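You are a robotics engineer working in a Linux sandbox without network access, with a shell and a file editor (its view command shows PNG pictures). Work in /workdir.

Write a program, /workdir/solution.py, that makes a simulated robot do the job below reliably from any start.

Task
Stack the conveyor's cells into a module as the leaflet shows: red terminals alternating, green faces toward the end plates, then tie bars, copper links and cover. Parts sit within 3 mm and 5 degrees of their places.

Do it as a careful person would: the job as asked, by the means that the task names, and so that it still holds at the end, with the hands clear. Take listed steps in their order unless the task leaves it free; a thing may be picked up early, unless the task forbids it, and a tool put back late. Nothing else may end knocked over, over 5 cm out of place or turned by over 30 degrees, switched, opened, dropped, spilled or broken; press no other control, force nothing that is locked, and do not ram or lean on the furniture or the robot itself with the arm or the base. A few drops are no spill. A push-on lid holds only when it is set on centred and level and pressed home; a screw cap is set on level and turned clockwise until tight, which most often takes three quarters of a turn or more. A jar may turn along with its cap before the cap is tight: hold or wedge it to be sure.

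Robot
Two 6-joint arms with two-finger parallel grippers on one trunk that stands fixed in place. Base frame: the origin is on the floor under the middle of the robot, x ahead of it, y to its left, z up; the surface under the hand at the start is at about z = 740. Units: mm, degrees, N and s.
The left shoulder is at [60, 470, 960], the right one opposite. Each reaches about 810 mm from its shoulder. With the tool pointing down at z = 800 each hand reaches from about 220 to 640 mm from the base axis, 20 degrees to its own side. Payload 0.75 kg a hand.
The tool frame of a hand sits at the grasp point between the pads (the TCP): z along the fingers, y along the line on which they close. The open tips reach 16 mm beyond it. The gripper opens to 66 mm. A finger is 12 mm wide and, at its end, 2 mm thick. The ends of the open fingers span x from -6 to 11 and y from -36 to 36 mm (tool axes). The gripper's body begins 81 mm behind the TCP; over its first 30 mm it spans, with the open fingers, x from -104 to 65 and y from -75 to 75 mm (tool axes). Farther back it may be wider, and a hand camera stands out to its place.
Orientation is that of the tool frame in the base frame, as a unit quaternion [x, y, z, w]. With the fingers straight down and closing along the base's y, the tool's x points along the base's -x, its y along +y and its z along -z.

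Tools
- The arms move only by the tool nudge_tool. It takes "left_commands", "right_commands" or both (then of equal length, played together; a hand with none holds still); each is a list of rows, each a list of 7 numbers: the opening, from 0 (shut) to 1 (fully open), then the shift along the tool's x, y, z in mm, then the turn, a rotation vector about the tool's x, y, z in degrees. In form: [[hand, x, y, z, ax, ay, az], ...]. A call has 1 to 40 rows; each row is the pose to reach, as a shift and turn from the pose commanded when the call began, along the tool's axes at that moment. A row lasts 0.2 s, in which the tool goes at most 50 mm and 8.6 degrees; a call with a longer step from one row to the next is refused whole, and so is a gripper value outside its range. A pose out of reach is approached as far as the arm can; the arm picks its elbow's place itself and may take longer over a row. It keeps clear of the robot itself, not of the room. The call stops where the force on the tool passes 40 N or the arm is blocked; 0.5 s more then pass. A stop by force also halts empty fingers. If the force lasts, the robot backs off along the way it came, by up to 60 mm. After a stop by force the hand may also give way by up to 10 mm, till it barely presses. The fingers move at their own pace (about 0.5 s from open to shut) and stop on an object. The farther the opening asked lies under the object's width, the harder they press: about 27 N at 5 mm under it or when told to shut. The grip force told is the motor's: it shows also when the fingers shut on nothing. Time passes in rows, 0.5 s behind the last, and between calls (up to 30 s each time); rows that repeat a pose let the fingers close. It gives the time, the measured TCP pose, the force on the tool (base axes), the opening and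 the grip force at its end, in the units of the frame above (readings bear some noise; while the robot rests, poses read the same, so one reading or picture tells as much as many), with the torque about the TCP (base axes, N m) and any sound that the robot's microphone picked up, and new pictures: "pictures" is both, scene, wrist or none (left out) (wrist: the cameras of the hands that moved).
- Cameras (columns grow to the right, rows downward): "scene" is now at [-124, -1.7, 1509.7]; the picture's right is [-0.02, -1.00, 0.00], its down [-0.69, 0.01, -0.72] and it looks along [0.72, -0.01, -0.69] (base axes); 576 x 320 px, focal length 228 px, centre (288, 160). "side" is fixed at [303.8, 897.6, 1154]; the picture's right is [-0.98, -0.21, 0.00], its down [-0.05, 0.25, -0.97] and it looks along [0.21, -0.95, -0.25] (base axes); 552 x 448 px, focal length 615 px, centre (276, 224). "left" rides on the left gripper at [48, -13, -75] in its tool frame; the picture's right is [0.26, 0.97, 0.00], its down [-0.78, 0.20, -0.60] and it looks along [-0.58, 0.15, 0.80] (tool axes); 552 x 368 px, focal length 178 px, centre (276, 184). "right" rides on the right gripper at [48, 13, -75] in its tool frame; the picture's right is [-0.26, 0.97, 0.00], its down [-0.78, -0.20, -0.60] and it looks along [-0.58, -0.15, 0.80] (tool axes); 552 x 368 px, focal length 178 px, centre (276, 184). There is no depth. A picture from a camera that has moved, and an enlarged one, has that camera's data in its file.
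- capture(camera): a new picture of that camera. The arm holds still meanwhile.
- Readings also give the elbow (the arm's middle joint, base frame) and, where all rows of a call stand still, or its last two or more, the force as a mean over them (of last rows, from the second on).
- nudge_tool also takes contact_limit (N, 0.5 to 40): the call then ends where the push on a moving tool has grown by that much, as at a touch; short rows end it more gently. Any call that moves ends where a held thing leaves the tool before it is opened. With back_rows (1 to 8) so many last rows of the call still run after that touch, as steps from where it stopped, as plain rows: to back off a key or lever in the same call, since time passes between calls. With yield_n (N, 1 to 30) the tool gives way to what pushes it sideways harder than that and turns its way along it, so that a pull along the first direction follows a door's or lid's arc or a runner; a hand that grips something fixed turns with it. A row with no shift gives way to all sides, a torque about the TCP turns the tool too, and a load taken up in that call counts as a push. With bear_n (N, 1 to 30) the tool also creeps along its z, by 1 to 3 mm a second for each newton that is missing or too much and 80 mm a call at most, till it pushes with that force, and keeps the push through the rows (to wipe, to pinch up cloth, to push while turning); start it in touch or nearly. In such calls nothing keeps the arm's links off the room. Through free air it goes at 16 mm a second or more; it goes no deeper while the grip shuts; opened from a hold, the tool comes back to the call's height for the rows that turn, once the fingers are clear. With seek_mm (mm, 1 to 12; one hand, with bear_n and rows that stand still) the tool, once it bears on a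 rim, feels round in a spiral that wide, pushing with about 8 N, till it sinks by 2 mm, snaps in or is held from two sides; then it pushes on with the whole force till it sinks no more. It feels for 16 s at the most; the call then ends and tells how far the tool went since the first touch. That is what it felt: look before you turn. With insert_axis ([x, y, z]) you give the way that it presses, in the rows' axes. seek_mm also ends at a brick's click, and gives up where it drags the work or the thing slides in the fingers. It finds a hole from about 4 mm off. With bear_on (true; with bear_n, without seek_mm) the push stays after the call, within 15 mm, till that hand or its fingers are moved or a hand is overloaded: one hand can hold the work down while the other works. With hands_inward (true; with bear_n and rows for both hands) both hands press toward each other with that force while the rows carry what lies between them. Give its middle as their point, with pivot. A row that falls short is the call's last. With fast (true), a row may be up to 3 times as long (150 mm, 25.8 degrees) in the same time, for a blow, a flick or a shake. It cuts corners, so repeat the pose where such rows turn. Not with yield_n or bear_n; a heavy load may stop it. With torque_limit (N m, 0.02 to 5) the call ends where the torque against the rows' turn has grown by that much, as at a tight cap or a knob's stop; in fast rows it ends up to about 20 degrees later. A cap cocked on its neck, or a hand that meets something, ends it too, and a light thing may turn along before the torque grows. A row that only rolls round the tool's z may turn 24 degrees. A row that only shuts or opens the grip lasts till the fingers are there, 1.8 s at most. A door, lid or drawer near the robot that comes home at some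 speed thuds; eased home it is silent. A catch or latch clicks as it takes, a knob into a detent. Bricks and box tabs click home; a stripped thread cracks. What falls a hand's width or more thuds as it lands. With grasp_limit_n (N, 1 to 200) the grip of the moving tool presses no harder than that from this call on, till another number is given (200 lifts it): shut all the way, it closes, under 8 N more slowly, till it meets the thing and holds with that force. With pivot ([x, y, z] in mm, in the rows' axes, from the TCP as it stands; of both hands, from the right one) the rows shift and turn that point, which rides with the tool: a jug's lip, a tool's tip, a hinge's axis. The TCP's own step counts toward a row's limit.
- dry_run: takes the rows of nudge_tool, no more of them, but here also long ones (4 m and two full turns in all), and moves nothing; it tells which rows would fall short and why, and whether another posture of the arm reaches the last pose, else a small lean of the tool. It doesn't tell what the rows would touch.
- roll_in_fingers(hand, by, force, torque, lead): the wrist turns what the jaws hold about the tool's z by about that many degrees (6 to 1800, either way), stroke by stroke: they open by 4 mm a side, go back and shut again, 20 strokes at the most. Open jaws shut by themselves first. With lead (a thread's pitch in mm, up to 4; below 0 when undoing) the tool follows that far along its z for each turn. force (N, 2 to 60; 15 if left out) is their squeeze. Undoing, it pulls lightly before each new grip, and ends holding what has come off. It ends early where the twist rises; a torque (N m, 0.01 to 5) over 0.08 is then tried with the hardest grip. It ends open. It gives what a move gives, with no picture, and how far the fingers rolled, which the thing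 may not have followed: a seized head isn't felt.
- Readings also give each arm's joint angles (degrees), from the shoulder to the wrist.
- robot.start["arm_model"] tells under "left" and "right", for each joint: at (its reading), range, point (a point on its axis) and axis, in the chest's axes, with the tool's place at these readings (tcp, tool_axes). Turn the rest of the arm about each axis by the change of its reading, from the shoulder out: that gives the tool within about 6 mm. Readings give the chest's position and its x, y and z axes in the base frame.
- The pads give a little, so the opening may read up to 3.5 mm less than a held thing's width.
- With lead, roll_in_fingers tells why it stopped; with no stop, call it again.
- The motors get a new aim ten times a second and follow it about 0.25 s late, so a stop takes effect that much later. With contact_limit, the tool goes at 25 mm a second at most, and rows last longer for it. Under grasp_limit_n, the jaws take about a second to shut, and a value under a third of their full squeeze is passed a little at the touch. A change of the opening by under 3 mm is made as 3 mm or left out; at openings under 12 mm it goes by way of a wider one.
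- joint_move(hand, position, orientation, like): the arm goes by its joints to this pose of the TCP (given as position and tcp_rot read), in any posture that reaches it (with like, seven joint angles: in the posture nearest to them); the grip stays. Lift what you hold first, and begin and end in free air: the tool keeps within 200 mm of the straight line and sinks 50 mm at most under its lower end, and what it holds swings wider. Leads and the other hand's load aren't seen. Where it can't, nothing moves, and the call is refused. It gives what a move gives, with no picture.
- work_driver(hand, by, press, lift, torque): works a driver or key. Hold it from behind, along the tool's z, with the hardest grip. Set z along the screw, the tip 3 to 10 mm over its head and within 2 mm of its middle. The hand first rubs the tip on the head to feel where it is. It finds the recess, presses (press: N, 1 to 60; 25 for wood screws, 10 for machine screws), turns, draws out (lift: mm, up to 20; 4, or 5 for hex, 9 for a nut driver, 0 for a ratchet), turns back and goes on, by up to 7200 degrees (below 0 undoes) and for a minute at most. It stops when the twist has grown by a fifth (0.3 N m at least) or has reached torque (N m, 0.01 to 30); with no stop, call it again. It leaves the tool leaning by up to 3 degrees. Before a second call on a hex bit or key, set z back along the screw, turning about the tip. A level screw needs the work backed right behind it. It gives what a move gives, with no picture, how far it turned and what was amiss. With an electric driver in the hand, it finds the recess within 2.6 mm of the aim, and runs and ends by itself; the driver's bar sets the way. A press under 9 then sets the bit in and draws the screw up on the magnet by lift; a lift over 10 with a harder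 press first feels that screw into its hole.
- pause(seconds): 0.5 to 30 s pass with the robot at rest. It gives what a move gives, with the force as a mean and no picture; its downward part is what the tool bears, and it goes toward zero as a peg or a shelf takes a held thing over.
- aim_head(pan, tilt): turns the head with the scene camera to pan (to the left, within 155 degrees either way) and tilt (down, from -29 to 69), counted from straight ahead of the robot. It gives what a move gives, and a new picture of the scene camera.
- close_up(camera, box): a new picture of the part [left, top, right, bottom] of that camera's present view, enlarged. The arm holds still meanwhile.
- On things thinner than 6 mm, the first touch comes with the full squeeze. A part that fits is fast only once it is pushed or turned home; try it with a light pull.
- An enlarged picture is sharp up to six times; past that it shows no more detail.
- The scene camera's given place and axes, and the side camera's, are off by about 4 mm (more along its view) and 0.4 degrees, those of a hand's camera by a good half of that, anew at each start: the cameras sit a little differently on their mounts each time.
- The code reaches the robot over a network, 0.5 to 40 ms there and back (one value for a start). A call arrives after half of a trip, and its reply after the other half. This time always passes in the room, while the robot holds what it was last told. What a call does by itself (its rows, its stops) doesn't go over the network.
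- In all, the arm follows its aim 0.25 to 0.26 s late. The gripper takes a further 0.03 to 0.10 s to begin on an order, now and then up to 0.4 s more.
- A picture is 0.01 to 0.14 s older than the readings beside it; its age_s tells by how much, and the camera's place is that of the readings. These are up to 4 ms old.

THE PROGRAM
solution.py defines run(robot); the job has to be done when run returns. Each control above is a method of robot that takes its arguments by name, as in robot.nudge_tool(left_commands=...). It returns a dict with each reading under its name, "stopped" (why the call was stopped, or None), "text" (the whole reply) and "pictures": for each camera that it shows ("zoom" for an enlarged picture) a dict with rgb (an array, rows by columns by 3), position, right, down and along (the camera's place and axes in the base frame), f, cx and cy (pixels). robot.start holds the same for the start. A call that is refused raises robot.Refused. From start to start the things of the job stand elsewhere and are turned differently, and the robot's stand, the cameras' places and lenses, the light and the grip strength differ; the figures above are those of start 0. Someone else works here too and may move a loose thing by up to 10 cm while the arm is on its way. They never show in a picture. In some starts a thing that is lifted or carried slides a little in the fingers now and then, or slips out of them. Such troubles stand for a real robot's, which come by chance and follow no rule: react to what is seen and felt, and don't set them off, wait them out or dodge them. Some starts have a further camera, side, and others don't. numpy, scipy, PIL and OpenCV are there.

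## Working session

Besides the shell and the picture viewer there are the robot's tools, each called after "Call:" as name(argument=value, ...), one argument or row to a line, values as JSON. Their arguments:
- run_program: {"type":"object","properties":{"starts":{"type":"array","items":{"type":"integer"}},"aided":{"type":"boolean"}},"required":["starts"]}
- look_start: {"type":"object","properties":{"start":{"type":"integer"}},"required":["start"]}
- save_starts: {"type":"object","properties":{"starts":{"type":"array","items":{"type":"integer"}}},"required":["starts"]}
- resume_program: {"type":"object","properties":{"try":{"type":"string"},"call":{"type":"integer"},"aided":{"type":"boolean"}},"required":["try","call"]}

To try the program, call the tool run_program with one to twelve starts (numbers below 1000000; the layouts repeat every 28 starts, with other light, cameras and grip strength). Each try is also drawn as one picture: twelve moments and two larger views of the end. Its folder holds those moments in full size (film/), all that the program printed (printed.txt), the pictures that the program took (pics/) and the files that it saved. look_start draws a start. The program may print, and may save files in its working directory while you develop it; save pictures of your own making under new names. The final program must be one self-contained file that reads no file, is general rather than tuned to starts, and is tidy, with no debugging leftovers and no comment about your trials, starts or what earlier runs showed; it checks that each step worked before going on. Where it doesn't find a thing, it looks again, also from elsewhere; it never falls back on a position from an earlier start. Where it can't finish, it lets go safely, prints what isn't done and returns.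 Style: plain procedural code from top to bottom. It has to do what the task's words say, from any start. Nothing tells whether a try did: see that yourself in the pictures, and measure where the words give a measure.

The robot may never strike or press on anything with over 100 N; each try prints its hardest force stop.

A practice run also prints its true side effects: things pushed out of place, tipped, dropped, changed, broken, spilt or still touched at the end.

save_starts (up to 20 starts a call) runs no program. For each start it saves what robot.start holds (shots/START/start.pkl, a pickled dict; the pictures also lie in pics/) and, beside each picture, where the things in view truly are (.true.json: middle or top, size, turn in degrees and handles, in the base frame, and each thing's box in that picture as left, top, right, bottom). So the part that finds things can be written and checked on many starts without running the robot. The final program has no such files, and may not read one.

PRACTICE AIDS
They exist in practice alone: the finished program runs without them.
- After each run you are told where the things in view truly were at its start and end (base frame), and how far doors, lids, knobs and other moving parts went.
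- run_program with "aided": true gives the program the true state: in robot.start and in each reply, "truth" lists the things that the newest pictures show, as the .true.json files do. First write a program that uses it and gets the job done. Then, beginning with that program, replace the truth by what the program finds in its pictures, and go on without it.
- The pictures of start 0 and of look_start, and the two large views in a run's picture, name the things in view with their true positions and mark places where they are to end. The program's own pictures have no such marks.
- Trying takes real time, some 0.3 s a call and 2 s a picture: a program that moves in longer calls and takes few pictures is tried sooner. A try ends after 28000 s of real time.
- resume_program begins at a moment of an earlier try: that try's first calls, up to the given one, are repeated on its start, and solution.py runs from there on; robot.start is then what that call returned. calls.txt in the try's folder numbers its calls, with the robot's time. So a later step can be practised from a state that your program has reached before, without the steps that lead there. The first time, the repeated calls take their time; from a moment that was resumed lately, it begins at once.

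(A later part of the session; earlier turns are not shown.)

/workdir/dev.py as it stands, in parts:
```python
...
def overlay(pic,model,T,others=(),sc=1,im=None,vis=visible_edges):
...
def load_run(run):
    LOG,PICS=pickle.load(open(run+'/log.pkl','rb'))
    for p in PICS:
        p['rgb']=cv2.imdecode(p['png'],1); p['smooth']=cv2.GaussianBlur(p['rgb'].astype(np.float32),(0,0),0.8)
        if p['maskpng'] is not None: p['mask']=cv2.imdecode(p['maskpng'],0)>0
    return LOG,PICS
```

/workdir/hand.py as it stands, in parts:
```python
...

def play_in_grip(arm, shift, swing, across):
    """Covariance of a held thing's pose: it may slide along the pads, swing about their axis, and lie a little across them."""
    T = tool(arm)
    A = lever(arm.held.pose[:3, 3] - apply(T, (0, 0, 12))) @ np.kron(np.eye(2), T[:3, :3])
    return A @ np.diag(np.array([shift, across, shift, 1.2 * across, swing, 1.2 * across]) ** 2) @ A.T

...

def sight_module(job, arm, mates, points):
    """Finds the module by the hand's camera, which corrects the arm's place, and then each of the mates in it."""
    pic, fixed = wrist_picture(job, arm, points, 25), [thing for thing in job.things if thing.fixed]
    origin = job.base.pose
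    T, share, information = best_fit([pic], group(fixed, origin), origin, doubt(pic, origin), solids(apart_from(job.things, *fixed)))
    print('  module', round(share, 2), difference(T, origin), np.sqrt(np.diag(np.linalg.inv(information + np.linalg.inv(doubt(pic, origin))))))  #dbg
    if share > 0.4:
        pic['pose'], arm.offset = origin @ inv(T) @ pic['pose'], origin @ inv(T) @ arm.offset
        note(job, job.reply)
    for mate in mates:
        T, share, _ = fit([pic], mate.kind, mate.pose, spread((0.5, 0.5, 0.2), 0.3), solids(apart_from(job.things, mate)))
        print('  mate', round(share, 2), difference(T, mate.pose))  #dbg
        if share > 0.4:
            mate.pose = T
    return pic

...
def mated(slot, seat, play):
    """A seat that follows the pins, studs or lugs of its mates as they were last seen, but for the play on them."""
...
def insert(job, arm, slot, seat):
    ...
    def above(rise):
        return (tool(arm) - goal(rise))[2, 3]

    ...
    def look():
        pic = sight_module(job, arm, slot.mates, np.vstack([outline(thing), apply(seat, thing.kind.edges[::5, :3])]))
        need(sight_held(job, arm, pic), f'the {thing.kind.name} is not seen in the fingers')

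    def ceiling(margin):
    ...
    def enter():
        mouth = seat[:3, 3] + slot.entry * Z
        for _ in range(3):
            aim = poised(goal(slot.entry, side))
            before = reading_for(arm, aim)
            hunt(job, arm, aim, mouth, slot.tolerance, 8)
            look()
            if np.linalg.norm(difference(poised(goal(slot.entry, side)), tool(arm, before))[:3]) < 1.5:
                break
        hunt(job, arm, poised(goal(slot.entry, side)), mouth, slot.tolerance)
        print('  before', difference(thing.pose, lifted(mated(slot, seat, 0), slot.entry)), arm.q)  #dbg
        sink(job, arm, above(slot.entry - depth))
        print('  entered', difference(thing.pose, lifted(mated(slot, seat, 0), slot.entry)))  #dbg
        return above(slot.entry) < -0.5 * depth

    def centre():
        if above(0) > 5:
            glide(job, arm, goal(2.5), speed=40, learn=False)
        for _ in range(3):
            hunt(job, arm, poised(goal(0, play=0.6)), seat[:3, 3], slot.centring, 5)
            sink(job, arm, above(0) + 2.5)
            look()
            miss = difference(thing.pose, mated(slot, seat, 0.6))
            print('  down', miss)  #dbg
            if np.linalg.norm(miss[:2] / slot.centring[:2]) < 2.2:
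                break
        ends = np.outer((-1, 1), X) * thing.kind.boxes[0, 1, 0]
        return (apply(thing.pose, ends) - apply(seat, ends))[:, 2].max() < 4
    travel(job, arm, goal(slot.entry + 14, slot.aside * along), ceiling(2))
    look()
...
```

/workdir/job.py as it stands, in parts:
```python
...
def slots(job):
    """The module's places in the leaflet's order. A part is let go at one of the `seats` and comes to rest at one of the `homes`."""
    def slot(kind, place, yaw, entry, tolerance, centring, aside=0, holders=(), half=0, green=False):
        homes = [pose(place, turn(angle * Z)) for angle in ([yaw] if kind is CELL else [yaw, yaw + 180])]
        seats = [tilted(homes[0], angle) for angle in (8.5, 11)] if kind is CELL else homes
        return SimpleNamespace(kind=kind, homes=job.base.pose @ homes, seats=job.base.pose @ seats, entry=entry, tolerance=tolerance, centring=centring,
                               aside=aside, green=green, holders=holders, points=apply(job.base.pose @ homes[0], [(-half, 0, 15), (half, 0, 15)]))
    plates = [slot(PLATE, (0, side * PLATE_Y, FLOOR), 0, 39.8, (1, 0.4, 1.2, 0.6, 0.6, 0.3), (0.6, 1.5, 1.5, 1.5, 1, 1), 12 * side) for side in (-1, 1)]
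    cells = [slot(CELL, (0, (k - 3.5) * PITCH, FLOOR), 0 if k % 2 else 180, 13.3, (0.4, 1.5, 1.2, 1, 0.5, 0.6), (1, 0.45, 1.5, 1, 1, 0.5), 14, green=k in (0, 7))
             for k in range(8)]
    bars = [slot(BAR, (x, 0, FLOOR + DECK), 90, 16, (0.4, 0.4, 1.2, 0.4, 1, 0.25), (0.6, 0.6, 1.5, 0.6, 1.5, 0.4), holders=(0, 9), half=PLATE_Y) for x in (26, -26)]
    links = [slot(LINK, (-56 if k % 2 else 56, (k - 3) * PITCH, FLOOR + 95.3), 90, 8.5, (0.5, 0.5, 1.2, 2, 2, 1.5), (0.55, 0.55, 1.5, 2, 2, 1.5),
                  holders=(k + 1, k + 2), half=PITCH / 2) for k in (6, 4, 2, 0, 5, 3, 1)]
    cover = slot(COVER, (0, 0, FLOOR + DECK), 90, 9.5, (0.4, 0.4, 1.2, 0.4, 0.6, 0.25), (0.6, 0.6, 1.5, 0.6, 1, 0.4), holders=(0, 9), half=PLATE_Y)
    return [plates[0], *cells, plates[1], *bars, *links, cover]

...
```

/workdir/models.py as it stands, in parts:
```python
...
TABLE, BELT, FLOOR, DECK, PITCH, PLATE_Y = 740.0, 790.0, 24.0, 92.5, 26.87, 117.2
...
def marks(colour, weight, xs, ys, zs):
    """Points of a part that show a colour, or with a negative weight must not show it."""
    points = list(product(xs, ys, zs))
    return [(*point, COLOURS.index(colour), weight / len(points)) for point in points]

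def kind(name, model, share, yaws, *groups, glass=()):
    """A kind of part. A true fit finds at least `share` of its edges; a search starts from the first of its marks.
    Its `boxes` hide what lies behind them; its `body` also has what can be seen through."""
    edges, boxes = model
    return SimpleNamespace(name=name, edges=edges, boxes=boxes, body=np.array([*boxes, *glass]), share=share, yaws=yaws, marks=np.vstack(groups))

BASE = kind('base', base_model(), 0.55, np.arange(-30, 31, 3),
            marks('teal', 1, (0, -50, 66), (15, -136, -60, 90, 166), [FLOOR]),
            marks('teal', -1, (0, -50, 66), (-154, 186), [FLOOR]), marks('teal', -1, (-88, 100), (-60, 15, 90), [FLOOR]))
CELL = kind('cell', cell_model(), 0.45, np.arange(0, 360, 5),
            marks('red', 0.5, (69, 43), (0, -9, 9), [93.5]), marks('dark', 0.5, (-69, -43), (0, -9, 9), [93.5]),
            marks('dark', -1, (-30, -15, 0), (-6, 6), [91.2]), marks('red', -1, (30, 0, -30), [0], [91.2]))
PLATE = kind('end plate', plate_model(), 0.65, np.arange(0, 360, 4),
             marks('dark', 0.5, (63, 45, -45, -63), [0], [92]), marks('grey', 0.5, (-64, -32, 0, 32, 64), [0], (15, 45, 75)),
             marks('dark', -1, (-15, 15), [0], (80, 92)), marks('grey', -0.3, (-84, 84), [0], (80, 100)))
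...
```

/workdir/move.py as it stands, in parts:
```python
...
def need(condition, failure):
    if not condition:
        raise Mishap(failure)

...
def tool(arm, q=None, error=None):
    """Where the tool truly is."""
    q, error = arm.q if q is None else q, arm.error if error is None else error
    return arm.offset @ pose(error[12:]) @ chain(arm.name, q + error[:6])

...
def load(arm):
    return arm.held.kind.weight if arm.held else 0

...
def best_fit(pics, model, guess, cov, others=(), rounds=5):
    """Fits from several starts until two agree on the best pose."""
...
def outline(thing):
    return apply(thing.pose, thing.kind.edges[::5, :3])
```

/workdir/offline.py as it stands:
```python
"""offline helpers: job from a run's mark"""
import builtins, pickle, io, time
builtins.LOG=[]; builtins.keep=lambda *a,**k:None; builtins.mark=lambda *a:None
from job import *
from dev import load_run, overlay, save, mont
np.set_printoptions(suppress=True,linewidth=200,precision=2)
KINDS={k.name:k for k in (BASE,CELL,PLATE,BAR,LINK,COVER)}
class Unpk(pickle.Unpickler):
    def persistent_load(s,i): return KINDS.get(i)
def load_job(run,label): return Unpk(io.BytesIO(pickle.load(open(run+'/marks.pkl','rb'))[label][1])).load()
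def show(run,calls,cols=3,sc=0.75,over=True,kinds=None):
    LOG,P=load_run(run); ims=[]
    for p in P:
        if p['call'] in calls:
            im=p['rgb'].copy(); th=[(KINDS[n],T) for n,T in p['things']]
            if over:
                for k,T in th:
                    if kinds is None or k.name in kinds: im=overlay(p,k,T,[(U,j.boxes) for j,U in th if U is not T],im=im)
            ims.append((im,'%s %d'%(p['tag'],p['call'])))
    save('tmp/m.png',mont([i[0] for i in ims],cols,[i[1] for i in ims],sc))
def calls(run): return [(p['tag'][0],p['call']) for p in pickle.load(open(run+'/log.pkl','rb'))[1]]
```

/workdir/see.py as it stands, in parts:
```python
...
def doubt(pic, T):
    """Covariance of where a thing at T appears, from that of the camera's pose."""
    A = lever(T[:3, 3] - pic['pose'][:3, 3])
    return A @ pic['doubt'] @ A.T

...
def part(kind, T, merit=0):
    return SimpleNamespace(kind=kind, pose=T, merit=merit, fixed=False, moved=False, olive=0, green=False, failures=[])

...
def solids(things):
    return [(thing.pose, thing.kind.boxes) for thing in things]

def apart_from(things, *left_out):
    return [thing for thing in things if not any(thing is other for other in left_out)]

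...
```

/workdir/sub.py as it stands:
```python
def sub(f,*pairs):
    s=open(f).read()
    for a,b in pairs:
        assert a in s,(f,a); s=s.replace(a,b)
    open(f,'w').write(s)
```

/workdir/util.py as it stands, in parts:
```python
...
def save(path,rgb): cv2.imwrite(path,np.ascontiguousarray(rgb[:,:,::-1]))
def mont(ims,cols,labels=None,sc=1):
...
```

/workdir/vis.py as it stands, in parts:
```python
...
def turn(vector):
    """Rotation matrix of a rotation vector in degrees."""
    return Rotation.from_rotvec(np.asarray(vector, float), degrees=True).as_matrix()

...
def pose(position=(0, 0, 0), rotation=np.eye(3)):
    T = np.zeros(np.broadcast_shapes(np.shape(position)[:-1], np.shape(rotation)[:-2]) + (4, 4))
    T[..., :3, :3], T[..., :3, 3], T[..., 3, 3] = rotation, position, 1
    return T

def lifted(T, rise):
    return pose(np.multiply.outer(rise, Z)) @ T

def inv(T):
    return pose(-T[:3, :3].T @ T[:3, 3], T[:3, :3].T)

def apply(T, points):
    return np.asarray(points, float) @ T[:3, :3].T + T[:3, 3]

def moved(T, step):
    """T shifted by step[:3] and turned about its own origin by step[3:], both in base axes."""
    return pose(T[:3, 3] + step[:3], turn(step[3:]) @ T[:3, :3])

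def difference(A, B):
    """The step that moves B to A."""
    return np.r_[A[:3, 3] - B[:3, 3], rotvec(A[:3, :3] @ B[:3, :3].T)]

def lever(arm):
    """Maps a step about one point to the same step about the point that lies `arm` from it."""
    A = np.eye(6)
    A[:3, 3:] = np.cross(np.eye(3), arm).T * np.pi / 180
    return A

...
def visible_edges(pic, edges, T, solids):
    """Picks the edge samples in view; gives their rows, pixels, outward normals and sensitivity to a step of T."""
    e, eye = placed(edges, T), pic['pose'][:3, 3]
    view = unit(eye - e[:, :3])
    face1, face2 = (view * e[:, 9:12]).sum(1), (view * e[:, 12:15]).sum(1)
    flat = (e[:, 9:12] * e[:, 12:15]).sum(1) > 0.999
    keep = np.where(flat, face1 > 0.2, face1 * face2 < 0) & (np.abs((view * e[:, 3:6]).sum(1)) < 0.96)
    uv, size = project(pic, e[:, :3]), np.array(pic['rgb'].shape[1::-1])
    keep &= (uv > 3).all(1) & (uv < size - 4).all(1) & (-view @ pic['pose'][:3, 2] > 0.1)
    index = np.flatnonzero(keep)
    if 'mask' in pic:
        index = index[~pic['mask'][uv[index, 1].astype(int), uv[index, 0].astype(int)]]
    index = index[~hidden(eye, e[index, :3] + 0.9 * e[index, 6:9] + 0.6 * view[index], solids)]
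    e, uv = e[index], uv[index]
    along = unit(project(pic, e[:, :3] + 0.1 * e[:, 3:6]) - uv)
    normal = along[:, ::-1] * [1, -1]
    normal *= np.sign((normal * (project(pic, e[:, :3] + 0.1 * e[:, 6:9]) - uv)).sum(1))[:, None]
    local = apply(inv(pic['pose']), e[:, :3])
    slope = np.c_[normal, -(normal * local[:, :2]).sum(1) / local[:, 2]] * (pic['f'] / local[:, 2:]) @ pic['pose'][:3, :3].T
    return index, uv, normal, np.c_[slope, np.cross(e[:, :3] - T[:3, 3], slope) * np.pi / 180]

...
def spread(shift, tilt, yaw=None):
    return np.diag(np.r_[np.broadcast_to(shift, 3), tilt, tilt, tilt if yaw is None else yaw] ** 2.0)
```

```bash
cd /workdir && python3 - <<'E'
from sub import sub
sub('vis.py',("keep = np.where(flat, face1 > 0.2, face1 * face2 < 0) &","keep = np.where(flat, face1 > 0.2, (face1 * face2 < 0) & (np.maximum(face1, face2) > 0.08)) &"))
E
cat > a4.py <<'E'
from offline import *
import sys
def nominal(grip):
    y=grip[:3,1]*np.sign(grip[1,1]); R=turn(np.degrees(np.cross(y,Y)))
    G=pose((0,0,12),R)@pose((0,0,-12))@grip; G[1,3]=0; return G
for run in sys.argv[1:]:
    LOG,P=load_run('runs/'+run); job=load_job('runs/'+run,'s0'); B=job.base.pose; n=pickle.load(open('runs/'+run+'/marks.pkl','rb'))['s1'][0]
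    seat=B@pose((0,-PLATE_Y,FLOOR)); print(run)
    for p in P:
        if p['call']<=n and p.get('held') and p['held'][0]=='end plate':
            H=p['tool']@p['held'][1]
            if np.linalg.norm((H-seat)[:2,3])>25: continue
            th=[(T,KINDS[k].boxes) for k,T in p['things'] if k!='base']
            T,sh,inf=best_fit([p],BASE,B,doubt(p,B)+spread(1.5,0.1),th); fix=B@inv(T); p['pose']=fix@p['pose']; tl=fix@p['tool']
            G=nominal(p['held'][1]); H=tl@G; out=[]
            for ac in (0.3,1.2):
                A=lever(H[:3,3]-apply(tl,(0,0,12)))@np.kron(np.eye(2),tl[:3,:3]); cov=A@np.diag(np.array([2,1,2,ac,2.5,1.2])**2)@A.T
                U,s2,_=best_fit([p],PLATE,H,cov,solids([job.base])); d=difference(U,seat); 
                if abs(d[5])>90: d=difference(U,seat@pose(rotation=turn(180*Z)))
                out.append('%.2f %s'%(s2,d.round(1)))
            print(p['call'],'%.2f'%sh,difference(T,B).round(1),*out)
E
python3 a4.py 026_start9 | head -42; python3 a4.py 026_start6 | head -30
```

```text
026_start9
66 0.88 [ 0.9  0.2 -0.1  0.  -0.  -0.3] 0.85 [  0.5 -10.6  54.6  -1.1  -0.2   0.1] 0.85 [ 0.6 -9.4 54.6 -0.4 -0.2  0.1]
71 0.87 [ 0.3  3.  -2.3  0.2 -0.1 -0. ] 0.86 [ 1.1 -4.4 44.8 -1.4 -0.4  0.1] 0.86 [ 1.1 -3.2 44.8 -0.6 -0.5  0.1]
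81 0.87 [ 0.4  2.9 -2.7  0.1 -0.1 -0.2] 0.84 [ 2.7 -3.9 44.4 -1.2 -1.  -0. ] 0.84 [ 2.8 -4.2 44.4 -1.4 -1.  -0. ]
96 0.89 [ 0.7  2.9 -2.5  0.2 -0.1 -0.1] 0.85 [ 2.3 -3.1 45.9 -1.  -1.  -0.1] 0.85 [ 2.3 -2.4 45.8 -0.6 -1.  -0.1]
106 0.88 [ 0.3  2.8 -2.5  0.1 -0.1 -0.1] 0.84 [ 3.6 -4.3 45.2 -1.4 -1.4 -0.1] 0.85 [ 3.5 -3.3 45.1 -0.8 -1.4 -0.1]
119 0.88 [-0.   3.3 -1.8  0.2 -0.   0. ] 0.85 [ 2.6 -3.7 45.1 -0.9 -1.  -0.2] 0.85 [ 2.6 -2.8 45.1 -0.3 -1.  -0.2]
126 0.89 [ 0.3  2.9 -2.4  0.1 -0.  -0.1] 0.84 [ 3.6 -4.2 44.1 -1.1 -1.4  0. ] 0.84 [ 3.5 -3.  44.  -0.4 -1.4  0. ]
147 0.71 [ 0.3  0.4  0.7  0.1 -0.  -0.1] 0.85 [ -1.7 -10.5  51.1   1.3   0.5   0.3] 0.85 [ -1.6 -11.3  50.9   0.8   0.4   0.3]
154 0.87 [ 0.3  0.   0.1  0.  -0.  -0. ] 0.84 [ 0.7  2.6 42.5  1.3  0.1  0.2] 0.85 [ 0.8  3.2 42.6  1.6  0.1  0.2]
156 0.83 [-0.2 -0.  -0.1 -0.   0.   0. ] 0.85 [ 0.5  2.3 41.9  1.2  0.3 -0.1] 0.85 [ 0.4  3.  42.   1.7  0.4 -0.1]
166 0.80 [-0.4 -0.  -0.1 -0.   0.   0. ] 0.84 [-2.9  2.5 41.6  1.4  2.4  0.1] 0.83 [-2.8  2.9 41.5  1.6  2.3  0.1]
184 0.46 [ 0.   0.  -0.2  0.1  0.  -0.1] 0.59 [-11.2  -0.8  15.2   0.2   8.3   2.1] 0.52 [-9.1 -0.3 14.8 -0.8  7.   0.9]
191 0.94 [-0.7  2.2  0.9  0.3  0.1  0.2] 0.53 [ 5.6  2.7 13.4  1.8  4.1  1.6] 0.55 [ 5.4  3.9 13.5  2.5  4.2  1.6]
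198 0.94 [-0.2 -0.1 -0.2  0.1  0.  -0.1] 0.52 [ 6.3  2.7 13.6  1.4  3.7  1.4] 0.52 [ 6.2  3.3 13.7  1.8  3.8  1.4]
208 0.84 [-0.4  0.2 -0.1  0.1  0.1 -0.1] 0.55 [-6.2  3.7 41.3  2.   1.3 -0.2] 0.55 [-6.2  4.1 41.3  2.2  1.4 -0.2]
227 0.78 [-0.7  1.1  0.8  0.2  0.1  0.2] 0.55 [ 3.8  6.2 14.1  1.8  2.7  0.1] 0.55 [ 3.9  7.5 14.2  2.5  2.7  0.1]
234 0.63 [-0.7  0.7  0.8  0.2  0.1  0.1] 0.53 [ 5.1  6.  15.   1.9  2.2  0. ] 0.52 [ 5.1  6.3 15.   2.1  2.3 -0. ]
241 0.91 [-0.7  1.1  0.8  0.2  0.   0.1] 0.57 [-1.8  1.7 13.5  1.5  6.7  0.9] 0.50 [ 3.8  4.2 14.5  1.6  3.4  0. ]
251 0.87 [-0.5 -0.2 -0.4  0.1  0.1 -0.1] 0.56 [-8.   3.4 40.1  2.   2.7 -0.1] 0.57 [-8.   4.7 40.3  2.8  2.7 -0.1]
270 0.81 [ 0.1  0.7  0.1  0.1 -0.  -0. ] 0.54 [ 4.2  6.7 15.1  2.4  2.8  0.2] 0.55 [ 4.   7.6 15.2  3.   2.9  0.3]
277 0.85 [-0.2  0.5 -0.   0.1  0.   0. ] 0.51 [ 5.8  5.9 15.7  2.7  2.1  0.1] 0.51 [ 5.1  7.3 16.   3.5  2.5  0.1]
284 0.97 [-0.5  1.1  0.9  0.2  0.   0.1] 0.51 [ 4.2  4.2 13.7  2.2  3.1 -0.2] 0.51 [ 4.3  4.9 13.8  2.6  3.1 -0.2]
294 0.90 [-1.2  1.2  0.6  0.2  0.1  0.1] 0.54 [-4.4  2.6 41.4  1.6  2.3 -0.3] 0.55 [-3.8  2.7 41.2  1.6  1.9 -0.3]
313 0.94 [-0.8  1.1  0.7  0.2  0.1  0.2] 0.52 [ 2.8  4.7 13.5  1.7  4.1 -0. ] 0.51 [ 2.8  4.6 13.5  1.5  4.1 -0. ]
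320 0.72 [-0.7 -0.4  0.8  0.1  0.   0.2] 0.50 [ 6.6  5.8 13.9  1.8  2.   0.1] 0.52 [ 6.1  7.2 14.2  2.6  2.4  0.1]
327 0.91 [-0.3  1.1  1.   0.2  0.   0.1] 0.52 [ 6.7  3.8 14.6  2.3  1.8 -0.2] 0.54 [ 6.9  5.2 14.8  3.1  1.7 -0.2]
337 0.87 [-0.9  1.2  0.7  0.2  0.1  0.1] 0.59 [-4.8  2.6 41.1  1.3  2.1 -0.2] 0.61 [-4.7  3.  41.1  1.6  2.1 -0.3]
356 0.57 [-0.6  1.3  0.8  0.2  0.   0.2] 0.55 [-1.8  4.  13.2  1.   6.2  1.1] 0.52 [ 1.4  6.7 13.3  1.2  4.3  0.4]
363 0.67 [-0.8  0.2  0.8  0.1  0.   0.2] 0.49 [ 5.5  6.5 14.4  1.8  2.3  0.2] 0.50 [ 5.8  7.7 14.5  2.6  2.1  0.1]
370 0.84 [-0.3 -0.3 -0.2 -0.   0.   0. ] 0.53 [ 6.4  5.7 14.7  2.3  1.6 -0. ] 0.55 [ 5.5  7.2 15.1  3.2  2.2 -0. ]
398 0.90 [ 1.   0.6  0.2  0.  -0.1 -0.2] 0.90 [ -2.9 -12.1  53.4  -0.1  -0.1   0.2] 0.90 [ -2.9 -11.3  53.4   0.4  -0.1   0.2]
405 0.89 [ 0.   3.6 -2.   0.  -0.1 -0.1] 0.91 [ 2.8 -3.3 43.6  0.3 -1.1  0.1] 0.91 [ 2.7 -2.2 43.6  1.  -1.1  0.2]
417 0.94 [ 0.7  2.6 -2.6 -0.1 -0.1 -0.1] 0.91 [ 1.2 -1.5  1.5 -0.8 -1.7 -0.1] 0.91 [ 1.2 -0.6  1.5 -0.3 -1.7 -0.1]
026_start6
69 0.79 [-0.8 -0.3 -0.5 -0.   0.1  0. ] 0.79 [  5.3 -11.6  55.7   0.3  -2.4  -0.1] 0.79 [  5.4 -10.9  55.7   0.7  -2.4  -0.1]
77 0.78 [-0.2  3.4 -1.8 -0.  -0.1  0.3] 0.80 [ 4.1 -2.6 43.2  0.6 -2.1 -0.8] 0.80 [ 2.  -1.  43.7  1.7 -0.9 -0.5]
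89 0.78 [-0.3  2.5 -1.8 -0.2 -0.2  0.3] 0.79 [ 4.6 -2.  41.3  0.7 -3.  -0.6] 0.79 [ 4.7 -1.3 41.2  1.2 -3.1 -0.6]
109 0.79 [-0.   3.7 -1.1 -0.1 -0.2  0.3] 0.79 [ 4.3 -3.1 45.5  0.6 -1.9 -0.7] 0.79 [ 4.3 -4.1 45.5 -0.1 -1.9 -0.8]
119 0.80 [-0.5  3.3 -1.8 -0.  -0.2  0.4] 0.78 [ 6.8 -2.6 41.7  0.2 -3.2 -1.1] 0.78 [ 6.9 -2.  41.6  0.6 -3.2 -1.1]
121 0.79 [-0.1  2.9 -1.4 -0.1 -0.2  0.2] 0.78 [ 4.2 -3.2 43.4  0.5 -2.2 -0.2] 0.79 [ 3.9 -4.2 43.3 -0.2 -2.  -0.3]
128 0.79 [-0.3  3.1 -1.4 -0.  -0.2  0.3] 0.78 [ 6.  -3.6 43.8 -0.2 -3.2 -0.4] 0.78 [ 5.8 -4.6 43.9 -0.9 -3.1 -0.4]
144 0.79 [ 0.3  3.2 -3.2  0.2 -0.4  0.5] 0.51 [-0.4  2.1 17.1 -0.5 -0.3  0.7] 0.51 [-0.2  3.3 16.9  0.3 -0.4  0.8]
151 0.79 [ 0.4  2.7 -2.2  0.3 -0.3  0.3] 0.57 [-1.8 -3.3 18.  -3.7  0.4  0.2] 0.57 [-1.6 -2.6 17.7 -3.3  0.2  0.2]
158 0.81 [-0.2  2.3 -1.8  0.2 -0.3  0.4] 0.58 [-3.5 -4.3 18.5 -4.3  1.4  0.5] 0.59 [-2.1 -3.9 17.7 -4.1  0.5  0.3]
168 0.79 [-0.7  2.2  0.2 -0.  -0.1  0.2] 0.53 [ 1.1 -8.1 39.4 -2.  -0.2 -1.2] 0.54 [-0.7 -7.5 38.6 -1.8  0.7 -1.1]
177 0.76 [-0.3  2.8 -1.2 -0.2 -0.3  0.4] 0.54 [-3.9 -7.7 44.8 -1.8  1.8  0.6] 0.53 [-3.  -6.  44.6 -0.8  1.3  0.5]
196 0.80 [ 0.6  3.1 -2.9  0.  -0.4  0.5] 0.51 [-2.6 -4.7 19.3 -3.4  1.2  2.4] 0.51 [-2.4 -3.8 18.8 -2.8  1.   2.4]
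220 0.86 [-0.4  0.5  1.8  0.1 -0.1  0. ] 0.67 [ -3.  -14.2  49.7  -0.4   3.1  -0.3] 0.66 [ -4.4 -13.8  49.   -0.1   4.   -0.5]
228 0.91 [ 0.6  0.   0.4  0.1 -0.1  0.1] 0.69 [-5.2 -0.4 39.2 -0.4  3.  -0.5] 0.70 [-4.2  0.9 39.7  0.4  2.4 -0.4]
243 0.65 [ 1.5 -0.3  2.   0.1 -0.1 -0.2] 0.51 [-13.4  -4.9   8.8  -0.3   9.4   0.2] 0.51 [-12.7  -7.5   8.9  -2.    9.    0.4]
250 0.97 [-0.6 -0.  -0.3  0.   0.1 -0. ] 0.60 [-0.7  1.  16.7 -0.1 16.6  1.2] 0.60 [-0.7  1.3 16.8  0.  16.6  1.1]
257 0.91 [-7.1 -3.  -1.9 -0.2  0.6  0. ] 0.60 [13.1  5.3 20.4  0.8 11.8  2.4] 0.60 [13.1  5.7 20.4  1.1 11.8  2.4]
267 0.92 [-0.3  1.5  0.1  0.1  0.   0.1] 0.63 [-11.6   2.7  40.5   1.7   5.3   1.8] 0.63 [-11.3   3.   40.6   1.9   5.2   1.8]
276 0.84 [-0.5  2.7  0.1  0.2  0.   0.1] 0.65 [-2.8  4.9 41.   3.3  2.7 -0.2] 0.66 [-2.8  5.6 41.2  3.8  2.6 -0.2]
285 0.97 [-0.  0.  0.  0.  0. -0.] 0.68 [-2.6  8.7 43.1  4.2  2.3 -0.4] 0.68 [-2.4  8.6 43.1  4.1  2.3 -0.4]
304 1.00 [-1.1  1.1  0.5  0.2  0.1  0.2] 0.40 [-1.1  8.6 12.5  1.   3.7  2.7] 0.37 [ 3.7 10.5 13.2  2.2  1.1  2.9]
311 0.91 [-0.6  1.   0.9  0.2  0.   0.2] 0.39 [-2.3 19.7 18.5  5.  12.5 -1.6] 0.39 [-3.4 18.  18.7  4.  13.  -2.3]
331 0.86 [-0.6 -0.3 -0.9 -0.1  0.1 -0. ] 0.85 [ -1.8 -11.6  51.8   0.1  -1.   -0.3] 0.84 [ -1.9 -12.   51.8  -0.1  -1.   -0.3]
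335 0.90 [-0.1  3.5 -2.4  0.   0.1 -0. ] 0.86 [ 2.3 -2.6 42.6  0.5 -1.7 -0.4] 0.86 [ 2.2 -3.  42.7  0.2 -1.6 -0.4]
344 0.86 [ 0.8  3.3 -2.2  0.  -0.  -0.1] 0.90 [-0.9  1.7 15.7  1.4  9.6 -0.3] 0.90 [-0.4  2.  15.3  1.6  9.3 -0.4]
351 0.86 [ 0.1  3.3 -2.1  0.1  0.1 -0.1] 0.88 [-3.1  0.8 17.4  0.2 11.1 -0.2] 0.88 [-3.   1.5 17.2  0.7 11.  -0.2]
358 0.87 [ 0.3  3.1 -2.1 -0.1 -0.  -0.1] 0.86 [-2.8  1.7 16.1  1.  11.5 -0.1] 0.86 [-2.8  1.6 16.1  0.9 11.5 -0.1]
368 0.80 [-0.8 -0.3  1.  -0.1 -0.1  0. ] 0.96 [ 0.6 -5.4 40.4 -3.5 -1.5  1. ] 0.96 [ 0.5 -4.3 40.3 -2.7 -1.5  1.1]
```

```bash
cd /workdir && cat > a5.py <<'E'
from offline import *
import sys
from a4 import nominal
R=[]
for run in ['024_start0','024_start3','024_start5','026_start6','026_start8','026_start9','026_start15']:
    LOG,P=load_run('runs/'+run); last=None
    for i,p in enumerate(P):
        if not (p.get('held') and p['held'][0]=='cell'): continue
        G=nominal(p['held'][1]); tl=p['tool']; H=tl@G; out=[]
        th=[(T,KINDS[k].boxes) for k,T in p['things'] if np.abs(T-tl@p['held'][1]).max()>0.5]
        for ac in (0.3,1.2,4):
            A=lever(H[:3,3]-apply(tl,(0,0,12)))@np.kron(np.eye(2),tl[:3,:3]); cov=A@np.diag(np.array([2,1,2,ac,2.5,1.2])**2)@A.T
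            U,s2,inf=best_fit([p],CELL,H,cov,th); D=inv(tl)@U; d=difference(D,G); out+=[s2,d[1],d[3]]
        print(run[4:],p['call'],p['tag'][0],np.round(out,2),'tilt %.0f'%np.degrees(np.arccos(H[2,2])),'lean %.0f'%np.degrees(np.arcsin(G[0,2])))
E
sed -i 's/^for run in sys.argv\[1:\]:/for run in sys.argv[1:] if __name__=="__main__" else ():/' a4.py; python3 a5.py | head -70
```

```text
start0 115 r [ 0.86 -0.06 -0.03  0.86  0.17 -0.15  0.86  0.32 -0.23] tilt 1 lean 31
start0 117 r [ 0.75 -0.1  -0.05  0.75  0.98 -0.62  0.75  1.7  -1.02] tilt 1 lean 31
start0 129 r [ 0.83 -0.22 -0.05  0.83  0.02 -0.19  0.83  1.6  -1.18] tilt 1 lean 7
start0 132 r [ 0.84 -0.12 -0.04  0.84  0.54 -0.45  0.85  1.64 -1.13] tilt 8 lean 7
start0 142 r [ 0.84 -0.08 -0.04  0.84  0.51 -0.4   0.84  1.48 -1.02] tilt 8 lean 6
start0 154 r [ 0.85 -0.07 -0.04  0.85  0.52 -0.4   0.86  1.08 -0.75] tilt 9 lean 6
start0 194 l [ 0.78 -0.06 -0.03  0.8   2.24 -1.52  0.81  3.3  -2.16] tilt 1 lean 15
start0 196 l [ 0.82 -0.37  0.04  0.84 -0.35  0.04  0.84  1.09 -0.9 ] tilt 0 lean 15
start0 212 r [ 0.83 -0.15 -0.05  0.84  1.25 -0.92  0.84  2.26 -1.54] tilt 0 lean 7
start0 214 r [ 0.79 -0.13 -0.1   0.79  1.35 -1.03  0.8   2.31 -1.62] tilt 9 lean 7
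start0 226 r [ 0.78 -0.27 -0.05  0.78  0.35 -0.44  0.78  0.43 -0.5 ] tilt 9 lean 7
start0 234 r [ 0.79 -0.32 -0.01  0.79 -0.19 -0.09  0.79  0.06 -0.25] tilt 9 lean 7
start0 246 l [ 0.77  0.09 -0.06  0.78  2.36 -1.53  0.79  3.24 -2.05] tilt 2 lean 15
start0 248 l [ 0.82 -0.26  0.02  0.84 -0.51  0.18  0.84 -0.92  0.44] tilt 1 lean 15
start0 261 r [ 0.83 -0.11 -0.02  0.83  0.28 -0.27  0.83  1.11 -0.78] tilt 1 lean 8
start0 263 r [ 0.82  0.03 -0.07  0.83  1.21 -0.8   0.83  2.36 -1.51] tilt 8 lean 8
start0 270 r [ 0.83 -0.23  0.1   0.83  1.07 -0.71  0.84  2.16 -1.39] tilt 8 lean 8
start0 279 r [ 0.83 -0.   -0.06  0.84  0.96 -0.66  0.84  2.4  -1.57] tilt 8 lean 8
start0 293 l [ 0.87 -0.12  0.06  0.87 -0.09  0.04  0.87 -0.11  0.06] tilt 1 lean 29
start0 295 l [ 0.84 -0.47  0.13  0.85 -1.11  0.49  0.85 -1.73  0.83] tilt 0 lean 30
start0 308 r [ 0.82 -0.23  0.02  0.82 -0.04 -0.1   0.82 -0.58  0.23] tilt 1 lean 7
start0 310 r [ 0.79 -0.31  0.02  0.79 -0.6   0.2   0.79 -0.58  0.19] tilt 7 lean 7
start0 322 r [ 0.78 -0.33  0.05  0.78 -0.48  0.15  0.79 -3.49  2.1 ] tilt 9 lean 7
start0 336 r [ 0.78 -0.36  0.01  0.78 -0.54  0.12  0.78 -0.32 -0.01] tilt 9 lean 7
start0 349 l [ 0.82 -0.27  0.07  0.83 -0.81  0.42  0.83 -1.97  1.13] tilt 1 lean 15
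start0 369 l [ 0.82 -0.36  0.13  0.82 -0.34  0.11  0.84  2.11 -1.43] tilt 0 lean 15
start0 371 l [ 0.82 -0.25  0.03  0.82  0.25 -0.28  0.83  1.92 -1.33] tilt 1 lean 15
start0 383 r [ 0.79 -0.2  -0.03  0.79  0.82 -0.67  0.8   1.89 -1.33] tilt 1 lean 8
start0 385 r [ 0.8  -0.26 -0.01  0.8  -0.08 -0.12  0.8   0.21 -0.3 ] tilt 7 lean 8
start0 393 r [ 0.81 -0.38  0.01  0.81 -0.46  0.06  0.81 -0.62  0.16] tilt 8 lean 8
start0 401 r [ 0.83 -0.38  0.    0.83  0.21 -0.36  0.83  0.18 -0.34] tilt 9 lean 7
start0 414 l [ 0.78  0.   -0.01  0.77  0.59 -0.38  0.79  2.71 -1.73] tilt 1 lean 16
start0 416 l [ 0.82 -0.3   0.04  0.85 -0.36  0.08  0.85 -0.55  0.2 ] tilt 0 lean 15
start0 428 r [ 0.83 -0.14 -0.03  0.83  0.4  -0.37  0.84  2.08 -1.41] tilt 1 lean 8
start0 430 r [ 0.79 -0.25 -0.01  0.79 -0.12 -0.09  0.79  0.71 -0.6 ] tilt 7 lean 7
start0 442 r [ 0.78 -0.34  0.02  0.78 -0.66  0.22  0.78 -0.63  0.2 ] tilt 8 lean 7
start0 458 r [ 0.78 -0.25 -0.03  0.78 -0.51  0.13  0.78 -0.22 -0.05] tilt 9 lean 7
start0 470 l [ 0.78 -0.14 -0.08  0.79  2.85 -2.02  0.8   3.96 -2.65] tilt 1 lean 14
start0 472 l [ 0.81 -0.46  0.04  0.81 -0.02 -0.24  0.83  1.05 -0.95] tilt 1 lean 14
start0 498 r [ 0.83 -0.05 -0.07  0.83  1.08 -0.78  0.84  2.02 -1.36] tilt 0 lean 7
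start0 500 r [ 0.8  -0.15 -0.06  0.8  -0.33  0.04  0.8   0.1  -0.22] tilt 7 lean 7
start0 505 r [ 0.8  -0.34  0.04  0.8  -0.26 -0.01  0.78 -1.9   1.02] tilt 8 lean 7
start0 519 r [ 0.82 -0.35  0.02  0.82 -0.64  0.21  0.82 -0.6   0.18] tilt 9 lean 7
start0 530 l [ 0.79 -0.01 -0.05  0.82  2.53 -1.67  0.82  4.08 -2.58] tilt 1 lean 15
start0 532 l [ 0.8  -0.34  0.09  0.82 -1.08  0.55  0.82 -2.29  1.29] tilt 1 lean 15
start0 544 r [ 0.84 -0.04 -0.07  0.85  1.16 -0.82  0.85  2.47 -1.63] tilt 0 lean 7
start0 547 r [ 0.73 -0.15 -0.03  0.73  0.42 -0.39  0.73  2.34 -1.58] tilt 6 lean 7
start0 559 r [ 0.75 -0.1  -0.04  0.75  0.63 -0.49  0.76  2.42 -1.62] tilt 8 lean 7
start0 573 r [ 0.78 -0.08 -0.02  0.78  0.39 -0.31  0.78  1.68 -1.12] tilt 9 lean 7
start3 86 r [ 0.87 -0.23  0.11  0.87 -0.   -0.01  0.87  0.63 -0.36] tilt 2 lean 30
start3 88 r [ 0.87 -0.18  0.09  0.87 -0.63  0.33  0.87 -0.99  0.53] tilt 8 lean 29
start3 100 r [ 0.87 -0.23  0.08  0.87 -0.19  0.06  0.87 -1.1   0.56] tilt 8 lean 30
start3 111 r [ 0.87 -0.13  0.05  0.87 -0.63  0.33  0.87 -0.97  0.52] tilt 8 lean 30
start3 123 l [ 0.89 -0.26  0.    0.87  0.35 -0.37  0.88  2.79 -1.81] tilt 1 lean 23
start3 125 l [ 0.8  -0.34 -0.03  0.8  -0.47  0.05  0.79  0.2  -0.36] tilt 1 lean 23
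start3 137 r [ 0.84 -0.23  0.18  0.84 -0.22  0.17  0.84 -0.4   0.27] tilt 2 lean 30
start3 139 r [ 0.89 -0.18  0.12  0.89 -0.95  0.55  0.89 -1.    0.58] tilt 8 lean 30
start3 148 r [ 0.89 -0.14  0.11  0.89 -1.12  0.65  0.89 -1.65  0.94] tilt 8 lean 30
start3 167 r [ 0.87 -0.29  0.09  0.87 -0.69  0.31  0.87 -0.89  0.42] tilt 9 lean 30
start3 178 l [ 0.82 -0.72  0.03  0.83 -1.17  0.33  0.84 -1.71  0.67] tilt 0 lean 7
start3 180 l [ 0.81 -0.01 -0.    0.8  -0.89  0.27  0.8  -1.49  0.64] tilt 0 lean 7
start3 195 r [ 0.87 -0.28 -0.04  0.87  0.07 -0.23  0.87  0.35 -0.38] tilt 3 lean 31
start3 197 r [ 0.87 -0.39 -0.02  0.87  0.29 -0.4   0.87  0.4  -0.45] tilt 7 lean 31
start3 201 r [ 0.87 -0.44 -0.01  0.87 -0.34 -0.06  0.87 -0.26 -0.11] tilt 7 lean 31
start3 218 r [ 0.87 -0.44  0.02  0.87  0.19 -0.33  0.87 -0.16 -0.14] tilt 9 lean 31
start3 230 l [ 0.82 -0.28  0.04  0.82 -0.87  0.41  0.81 -0.74  0.31] tilt 0 lean 7
start3 233 l [ 0.74 -0.37 -0.08  0.77  0.72 -0.75  0.76  1.35 -1.14] tilt 0 lean 7
start3 246 r [ 0.87  0.11  0.04  0.87 -0.63  0.44  0.87 -0.4   0.32] tilt 3 lean 30
start3 248 r [ 0.9  -0.04  0.09  0.9  -0.56  0.37  0.9  -0.44  0.31] tilt 7 lean 30
start3 255 r [ 0.89 -0.12  0.09  0.89 -0.96  0.56  0.89 -1.35  0.77] tilt 7 lean 30
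```

```bash
cd /workdir && python3 - <<'E'
from sub import sub
s=open('hand.py').read()
a=s.index('def play_in_grip'); b=s.index('def sight_module')
s=s[:a]+'''def play_in_grip(arm, *sizes):
    """Covariance of a held thing's pose, from how far it may shift along the tool's axes and turn about them at the pads."""
    T = tool(arm)
    A = lever(arm.held.pose[:3, 3] - apply(T, (0, 0, 12))) @ np.kron(np.eye(2), T[:3, :3])
    return A @ np.diag(np.square(sizes)) @ A.T

def sight_held(job, arm, pic):
    """Measures how the held thing lies in the fingers; if that agrees with how it was gripped, both count. Tells whether it was found."""
    thing, gripped = arm.held, tool(arm) @ arm.gripped
    cov, others = play_in_grip(arm, 2, 1, 2, 0.3, 2.5, 1.2), solids(apart_from(job.things, thing))
    T, share, information = best_fit([pic], thing.kind, gripped, cov, others)
    if share < 0.72:
        wide = play_in_grip(arm, 6, 2, 6, 1, 12, 4)
        wider = best_fit([pic], thing.kind, thing.pose, wide, others, 12)
        if wider[1] > share + 0.03:
            (T, share, information), cov = wider, wide
    if share < 0.8 * thing.kind.share:
        print('  held not seen', round(share, 2), arm.gap)  #dbg
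        return False
    kept = play_in_grip(arm, 0.8, 1.5, 0.8, 0.4, 0.4, 1.8)
    miss, precision = difference(T, gripped), np.linalg.inv(2 * np.linalg.inv(information + np.linalg.inv(cov)) + kept)
    print('  held', round(share, 2), difference(inv(tool(arm)) @ T, arm.gripped), np.sqrt(np.diag(np.linalg.inv(information + np.linalg.inv(cov)))), round(miss @ precision @ miss), arm.gap)  #dbg
    if miss @ precision @ miss < 20:
        T = moved(gripped, kept @ precision @ miss)
    else:
        arm.gripped = inv(tool(arm)) @ T
    thing.pose, arm.grip = T, inv(tool(arm)) @ T
    return True

'''+s[b:]
open('hand.py','w').write(s)
sub('hand.py',("""        pic = sight_module(job, arm, slot.mates, np.vstack([outline(thing), apply(seat, thing.kind.edges[::5, :3])]))
        need(sight_held(job, arm, pic), f'the {thing.kind.name} is not seen in the fingers')
""","""        points = [outline(thing), apply(seat, thing.kind.edges[::5, :3])] + [outline(job.base)] * (len(job.stack) < 2)
        pic = sight_module(job, arm, slot.mates, np.vstack(points))
        need(sight_held(job, arm, pic), f'the {thing.kind.name} is not seen in the fingers')

    def higher_end():
        ends = np.outer((-1, 1), X) * thing.kind.boxes[0, 1, 0]
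        return (apply(thing.pose, ends) - apply(seat, ends))[:, 2].max()
"""),("""        print('  entered', difference(thing.pose, lifted(mated(slot, seat, 0), slot.entry)))  #dbg
        return above(slot.entry) < -0.5 * depth
""","""        if thing.kind is PLATE:
            look()
        print('  entered', difference(thing.pose, lifted(mated(slot, seat, 0), slot.entry)), higher_end() - slot.entry)  #dbg
        return above(slot.entry) < -0.5 * depth and (thing.kind is not PLATE or higher_end() < slot.entry - 2.5)
"""),("""        ends = np.outer((-1, 1), X) * thing.kind.boxes[0, 1, 0]
        return (apply(thing.pose, ends) - apply(seat, ends))[:, 2].max() < 4
""","""        return higher_end() < 4
"""))
sub('job.py',("side * PLATE_Y, FLOOR), 0, 39.8,","side * PLATE_Y, FLOOR), 0, 39.4,"),("180, 13.3,","180, 13.2,"))
E
cat > a6.py <<'E'
from offline import *
import hand as H, sys
for run,cs in (('026_start9',(166,184,191,208,227,270,313,356)),('026_start6',(144,151,168,196,243,250,304,311))):
    LOG,P=load_run('runs/'+run); ims=[]
    for p in P:
        if p['call'] in cs:
            tl=p['tool']; th=part(PLATE,tl@p['held'][1]); arm=SimpleNamespace(held=th,gripped=p['held'][1],gap=0); H.tool=lambda a:tl
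            t=time.time(); sight_held(SimpleNamespace(things=[]),arm,p); print(p['call'],time.time()-t)
            ims.append((overlay(p,PLATE,th.pose),str(p['call'])))
    save('tmp/m%s.png'%run[-1],mont([i[0] for i in ims],4,[i[1] for i in ims],0.7))
E
python3 a6.py
```

```text
  held 0.84 [ 3.34  0.2   0.   -0.11  1.88  0.09] [0.65 0.49 0.37 0.3  0.42 0.1 ] 7 0
166 0.02359795570373535
  held 0.86 [ 33.23   0.76 -10.94  -0.58  17.93   0.35] [2.41 1.57 0.37 0.93 1.38 0.46] 206 0
184 0.06847167015075684
  held 0.86 [ 20.84   1.63 -12.81  -0.8   13.71   0.94] [1.72 0.96 0.3  0.56 0.97 0.26] 206 0
191 0.04122042655944824
  held 0.87 [ 22.59   3.14 -12.69  -1.18  14.46   2.08] [1.71 1.26 0.31 0.75 0.96 0.32] 200 0
208 0.04049110412597656
  held 0.88 [ 25.03   1.84 -13.39  -0.54  15.84   1.7 ] [1.79 1.25 0.33 0.74 1.   0.34] 211 0
227 0.04073762893676758
  held 0.86 [ 25.45   1.8  -13.46  -0.48  16.04   1.69] [1.75 1.58 0.35 0.95 0.98 0.4 ] 207 0
270 0.042587995529174805
  held 0.87 [ 25.59   1.86 -13.36  -0.51  16.13   1.93] [1.91 1.59 0.34 0.95 1.07 0.42] 196 0
313 0.06235074996948242
  held 0.89 [ 25.11   1.94 -13.28  -0.49  15.84   1.63] [1.74 1.6  0.34 0.96 0.98 0.42] 208 0
356 0.04188704490661621
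  held 0.76 [ 41.39  -1.37 -13.51   0.46  21.06   1.86] [2.63 1.71 0.59 0.98 1.43 0.6 ] 149 0
144 0.07662701606750488
  held 0.74 [ 34.48   1.14 -11.73   0.02  19.61   2.58] [2.49 1.72 0.5  1.01 1.35 0.46] 120 0
151 0.14686036109924316
  held 0.75 [25.13  2.16 -9.16  0.36 14.14  3.95] [2.98 1.54 0.55 0.92 1.64 0.31] 90 0
168 0.04427051544189453
  held 0.82 [26.59  0.29 -9.17  0.03 15.72  0.13] [3.14 1.65 0.52 0.99 1.72 0.35] 89 0
196 0.05460858345031738
  held 0.64 [44.48 -0.47 -6.12 -0.08 24.83  0.48] [2.03 1.66 0.66 0.94 1.15 0.55] 250 0
243 0.07097268104553223
  held 0.67 [ 9.31 -0.44 -0.72 -0.    3.98 -0.26] [3.53 1.71 0.82 0.98 1.95 0.58] 11 0
250 0.04836010932922363
  held 0.64 [ 26.67   2.78 -18.56  -0.49  18.58   2.5 ] [1.03 1.41 0.25 0.83 0.48 0.37] 676 0
304 0.09620118141174316
  held 0.91 [ 0.82  8.72  0.03  0.58 -2.06  7.63] [0.78 1.52 0.22 0.93 0.4  0.27] 52 0
311 0.08827805519104004
```

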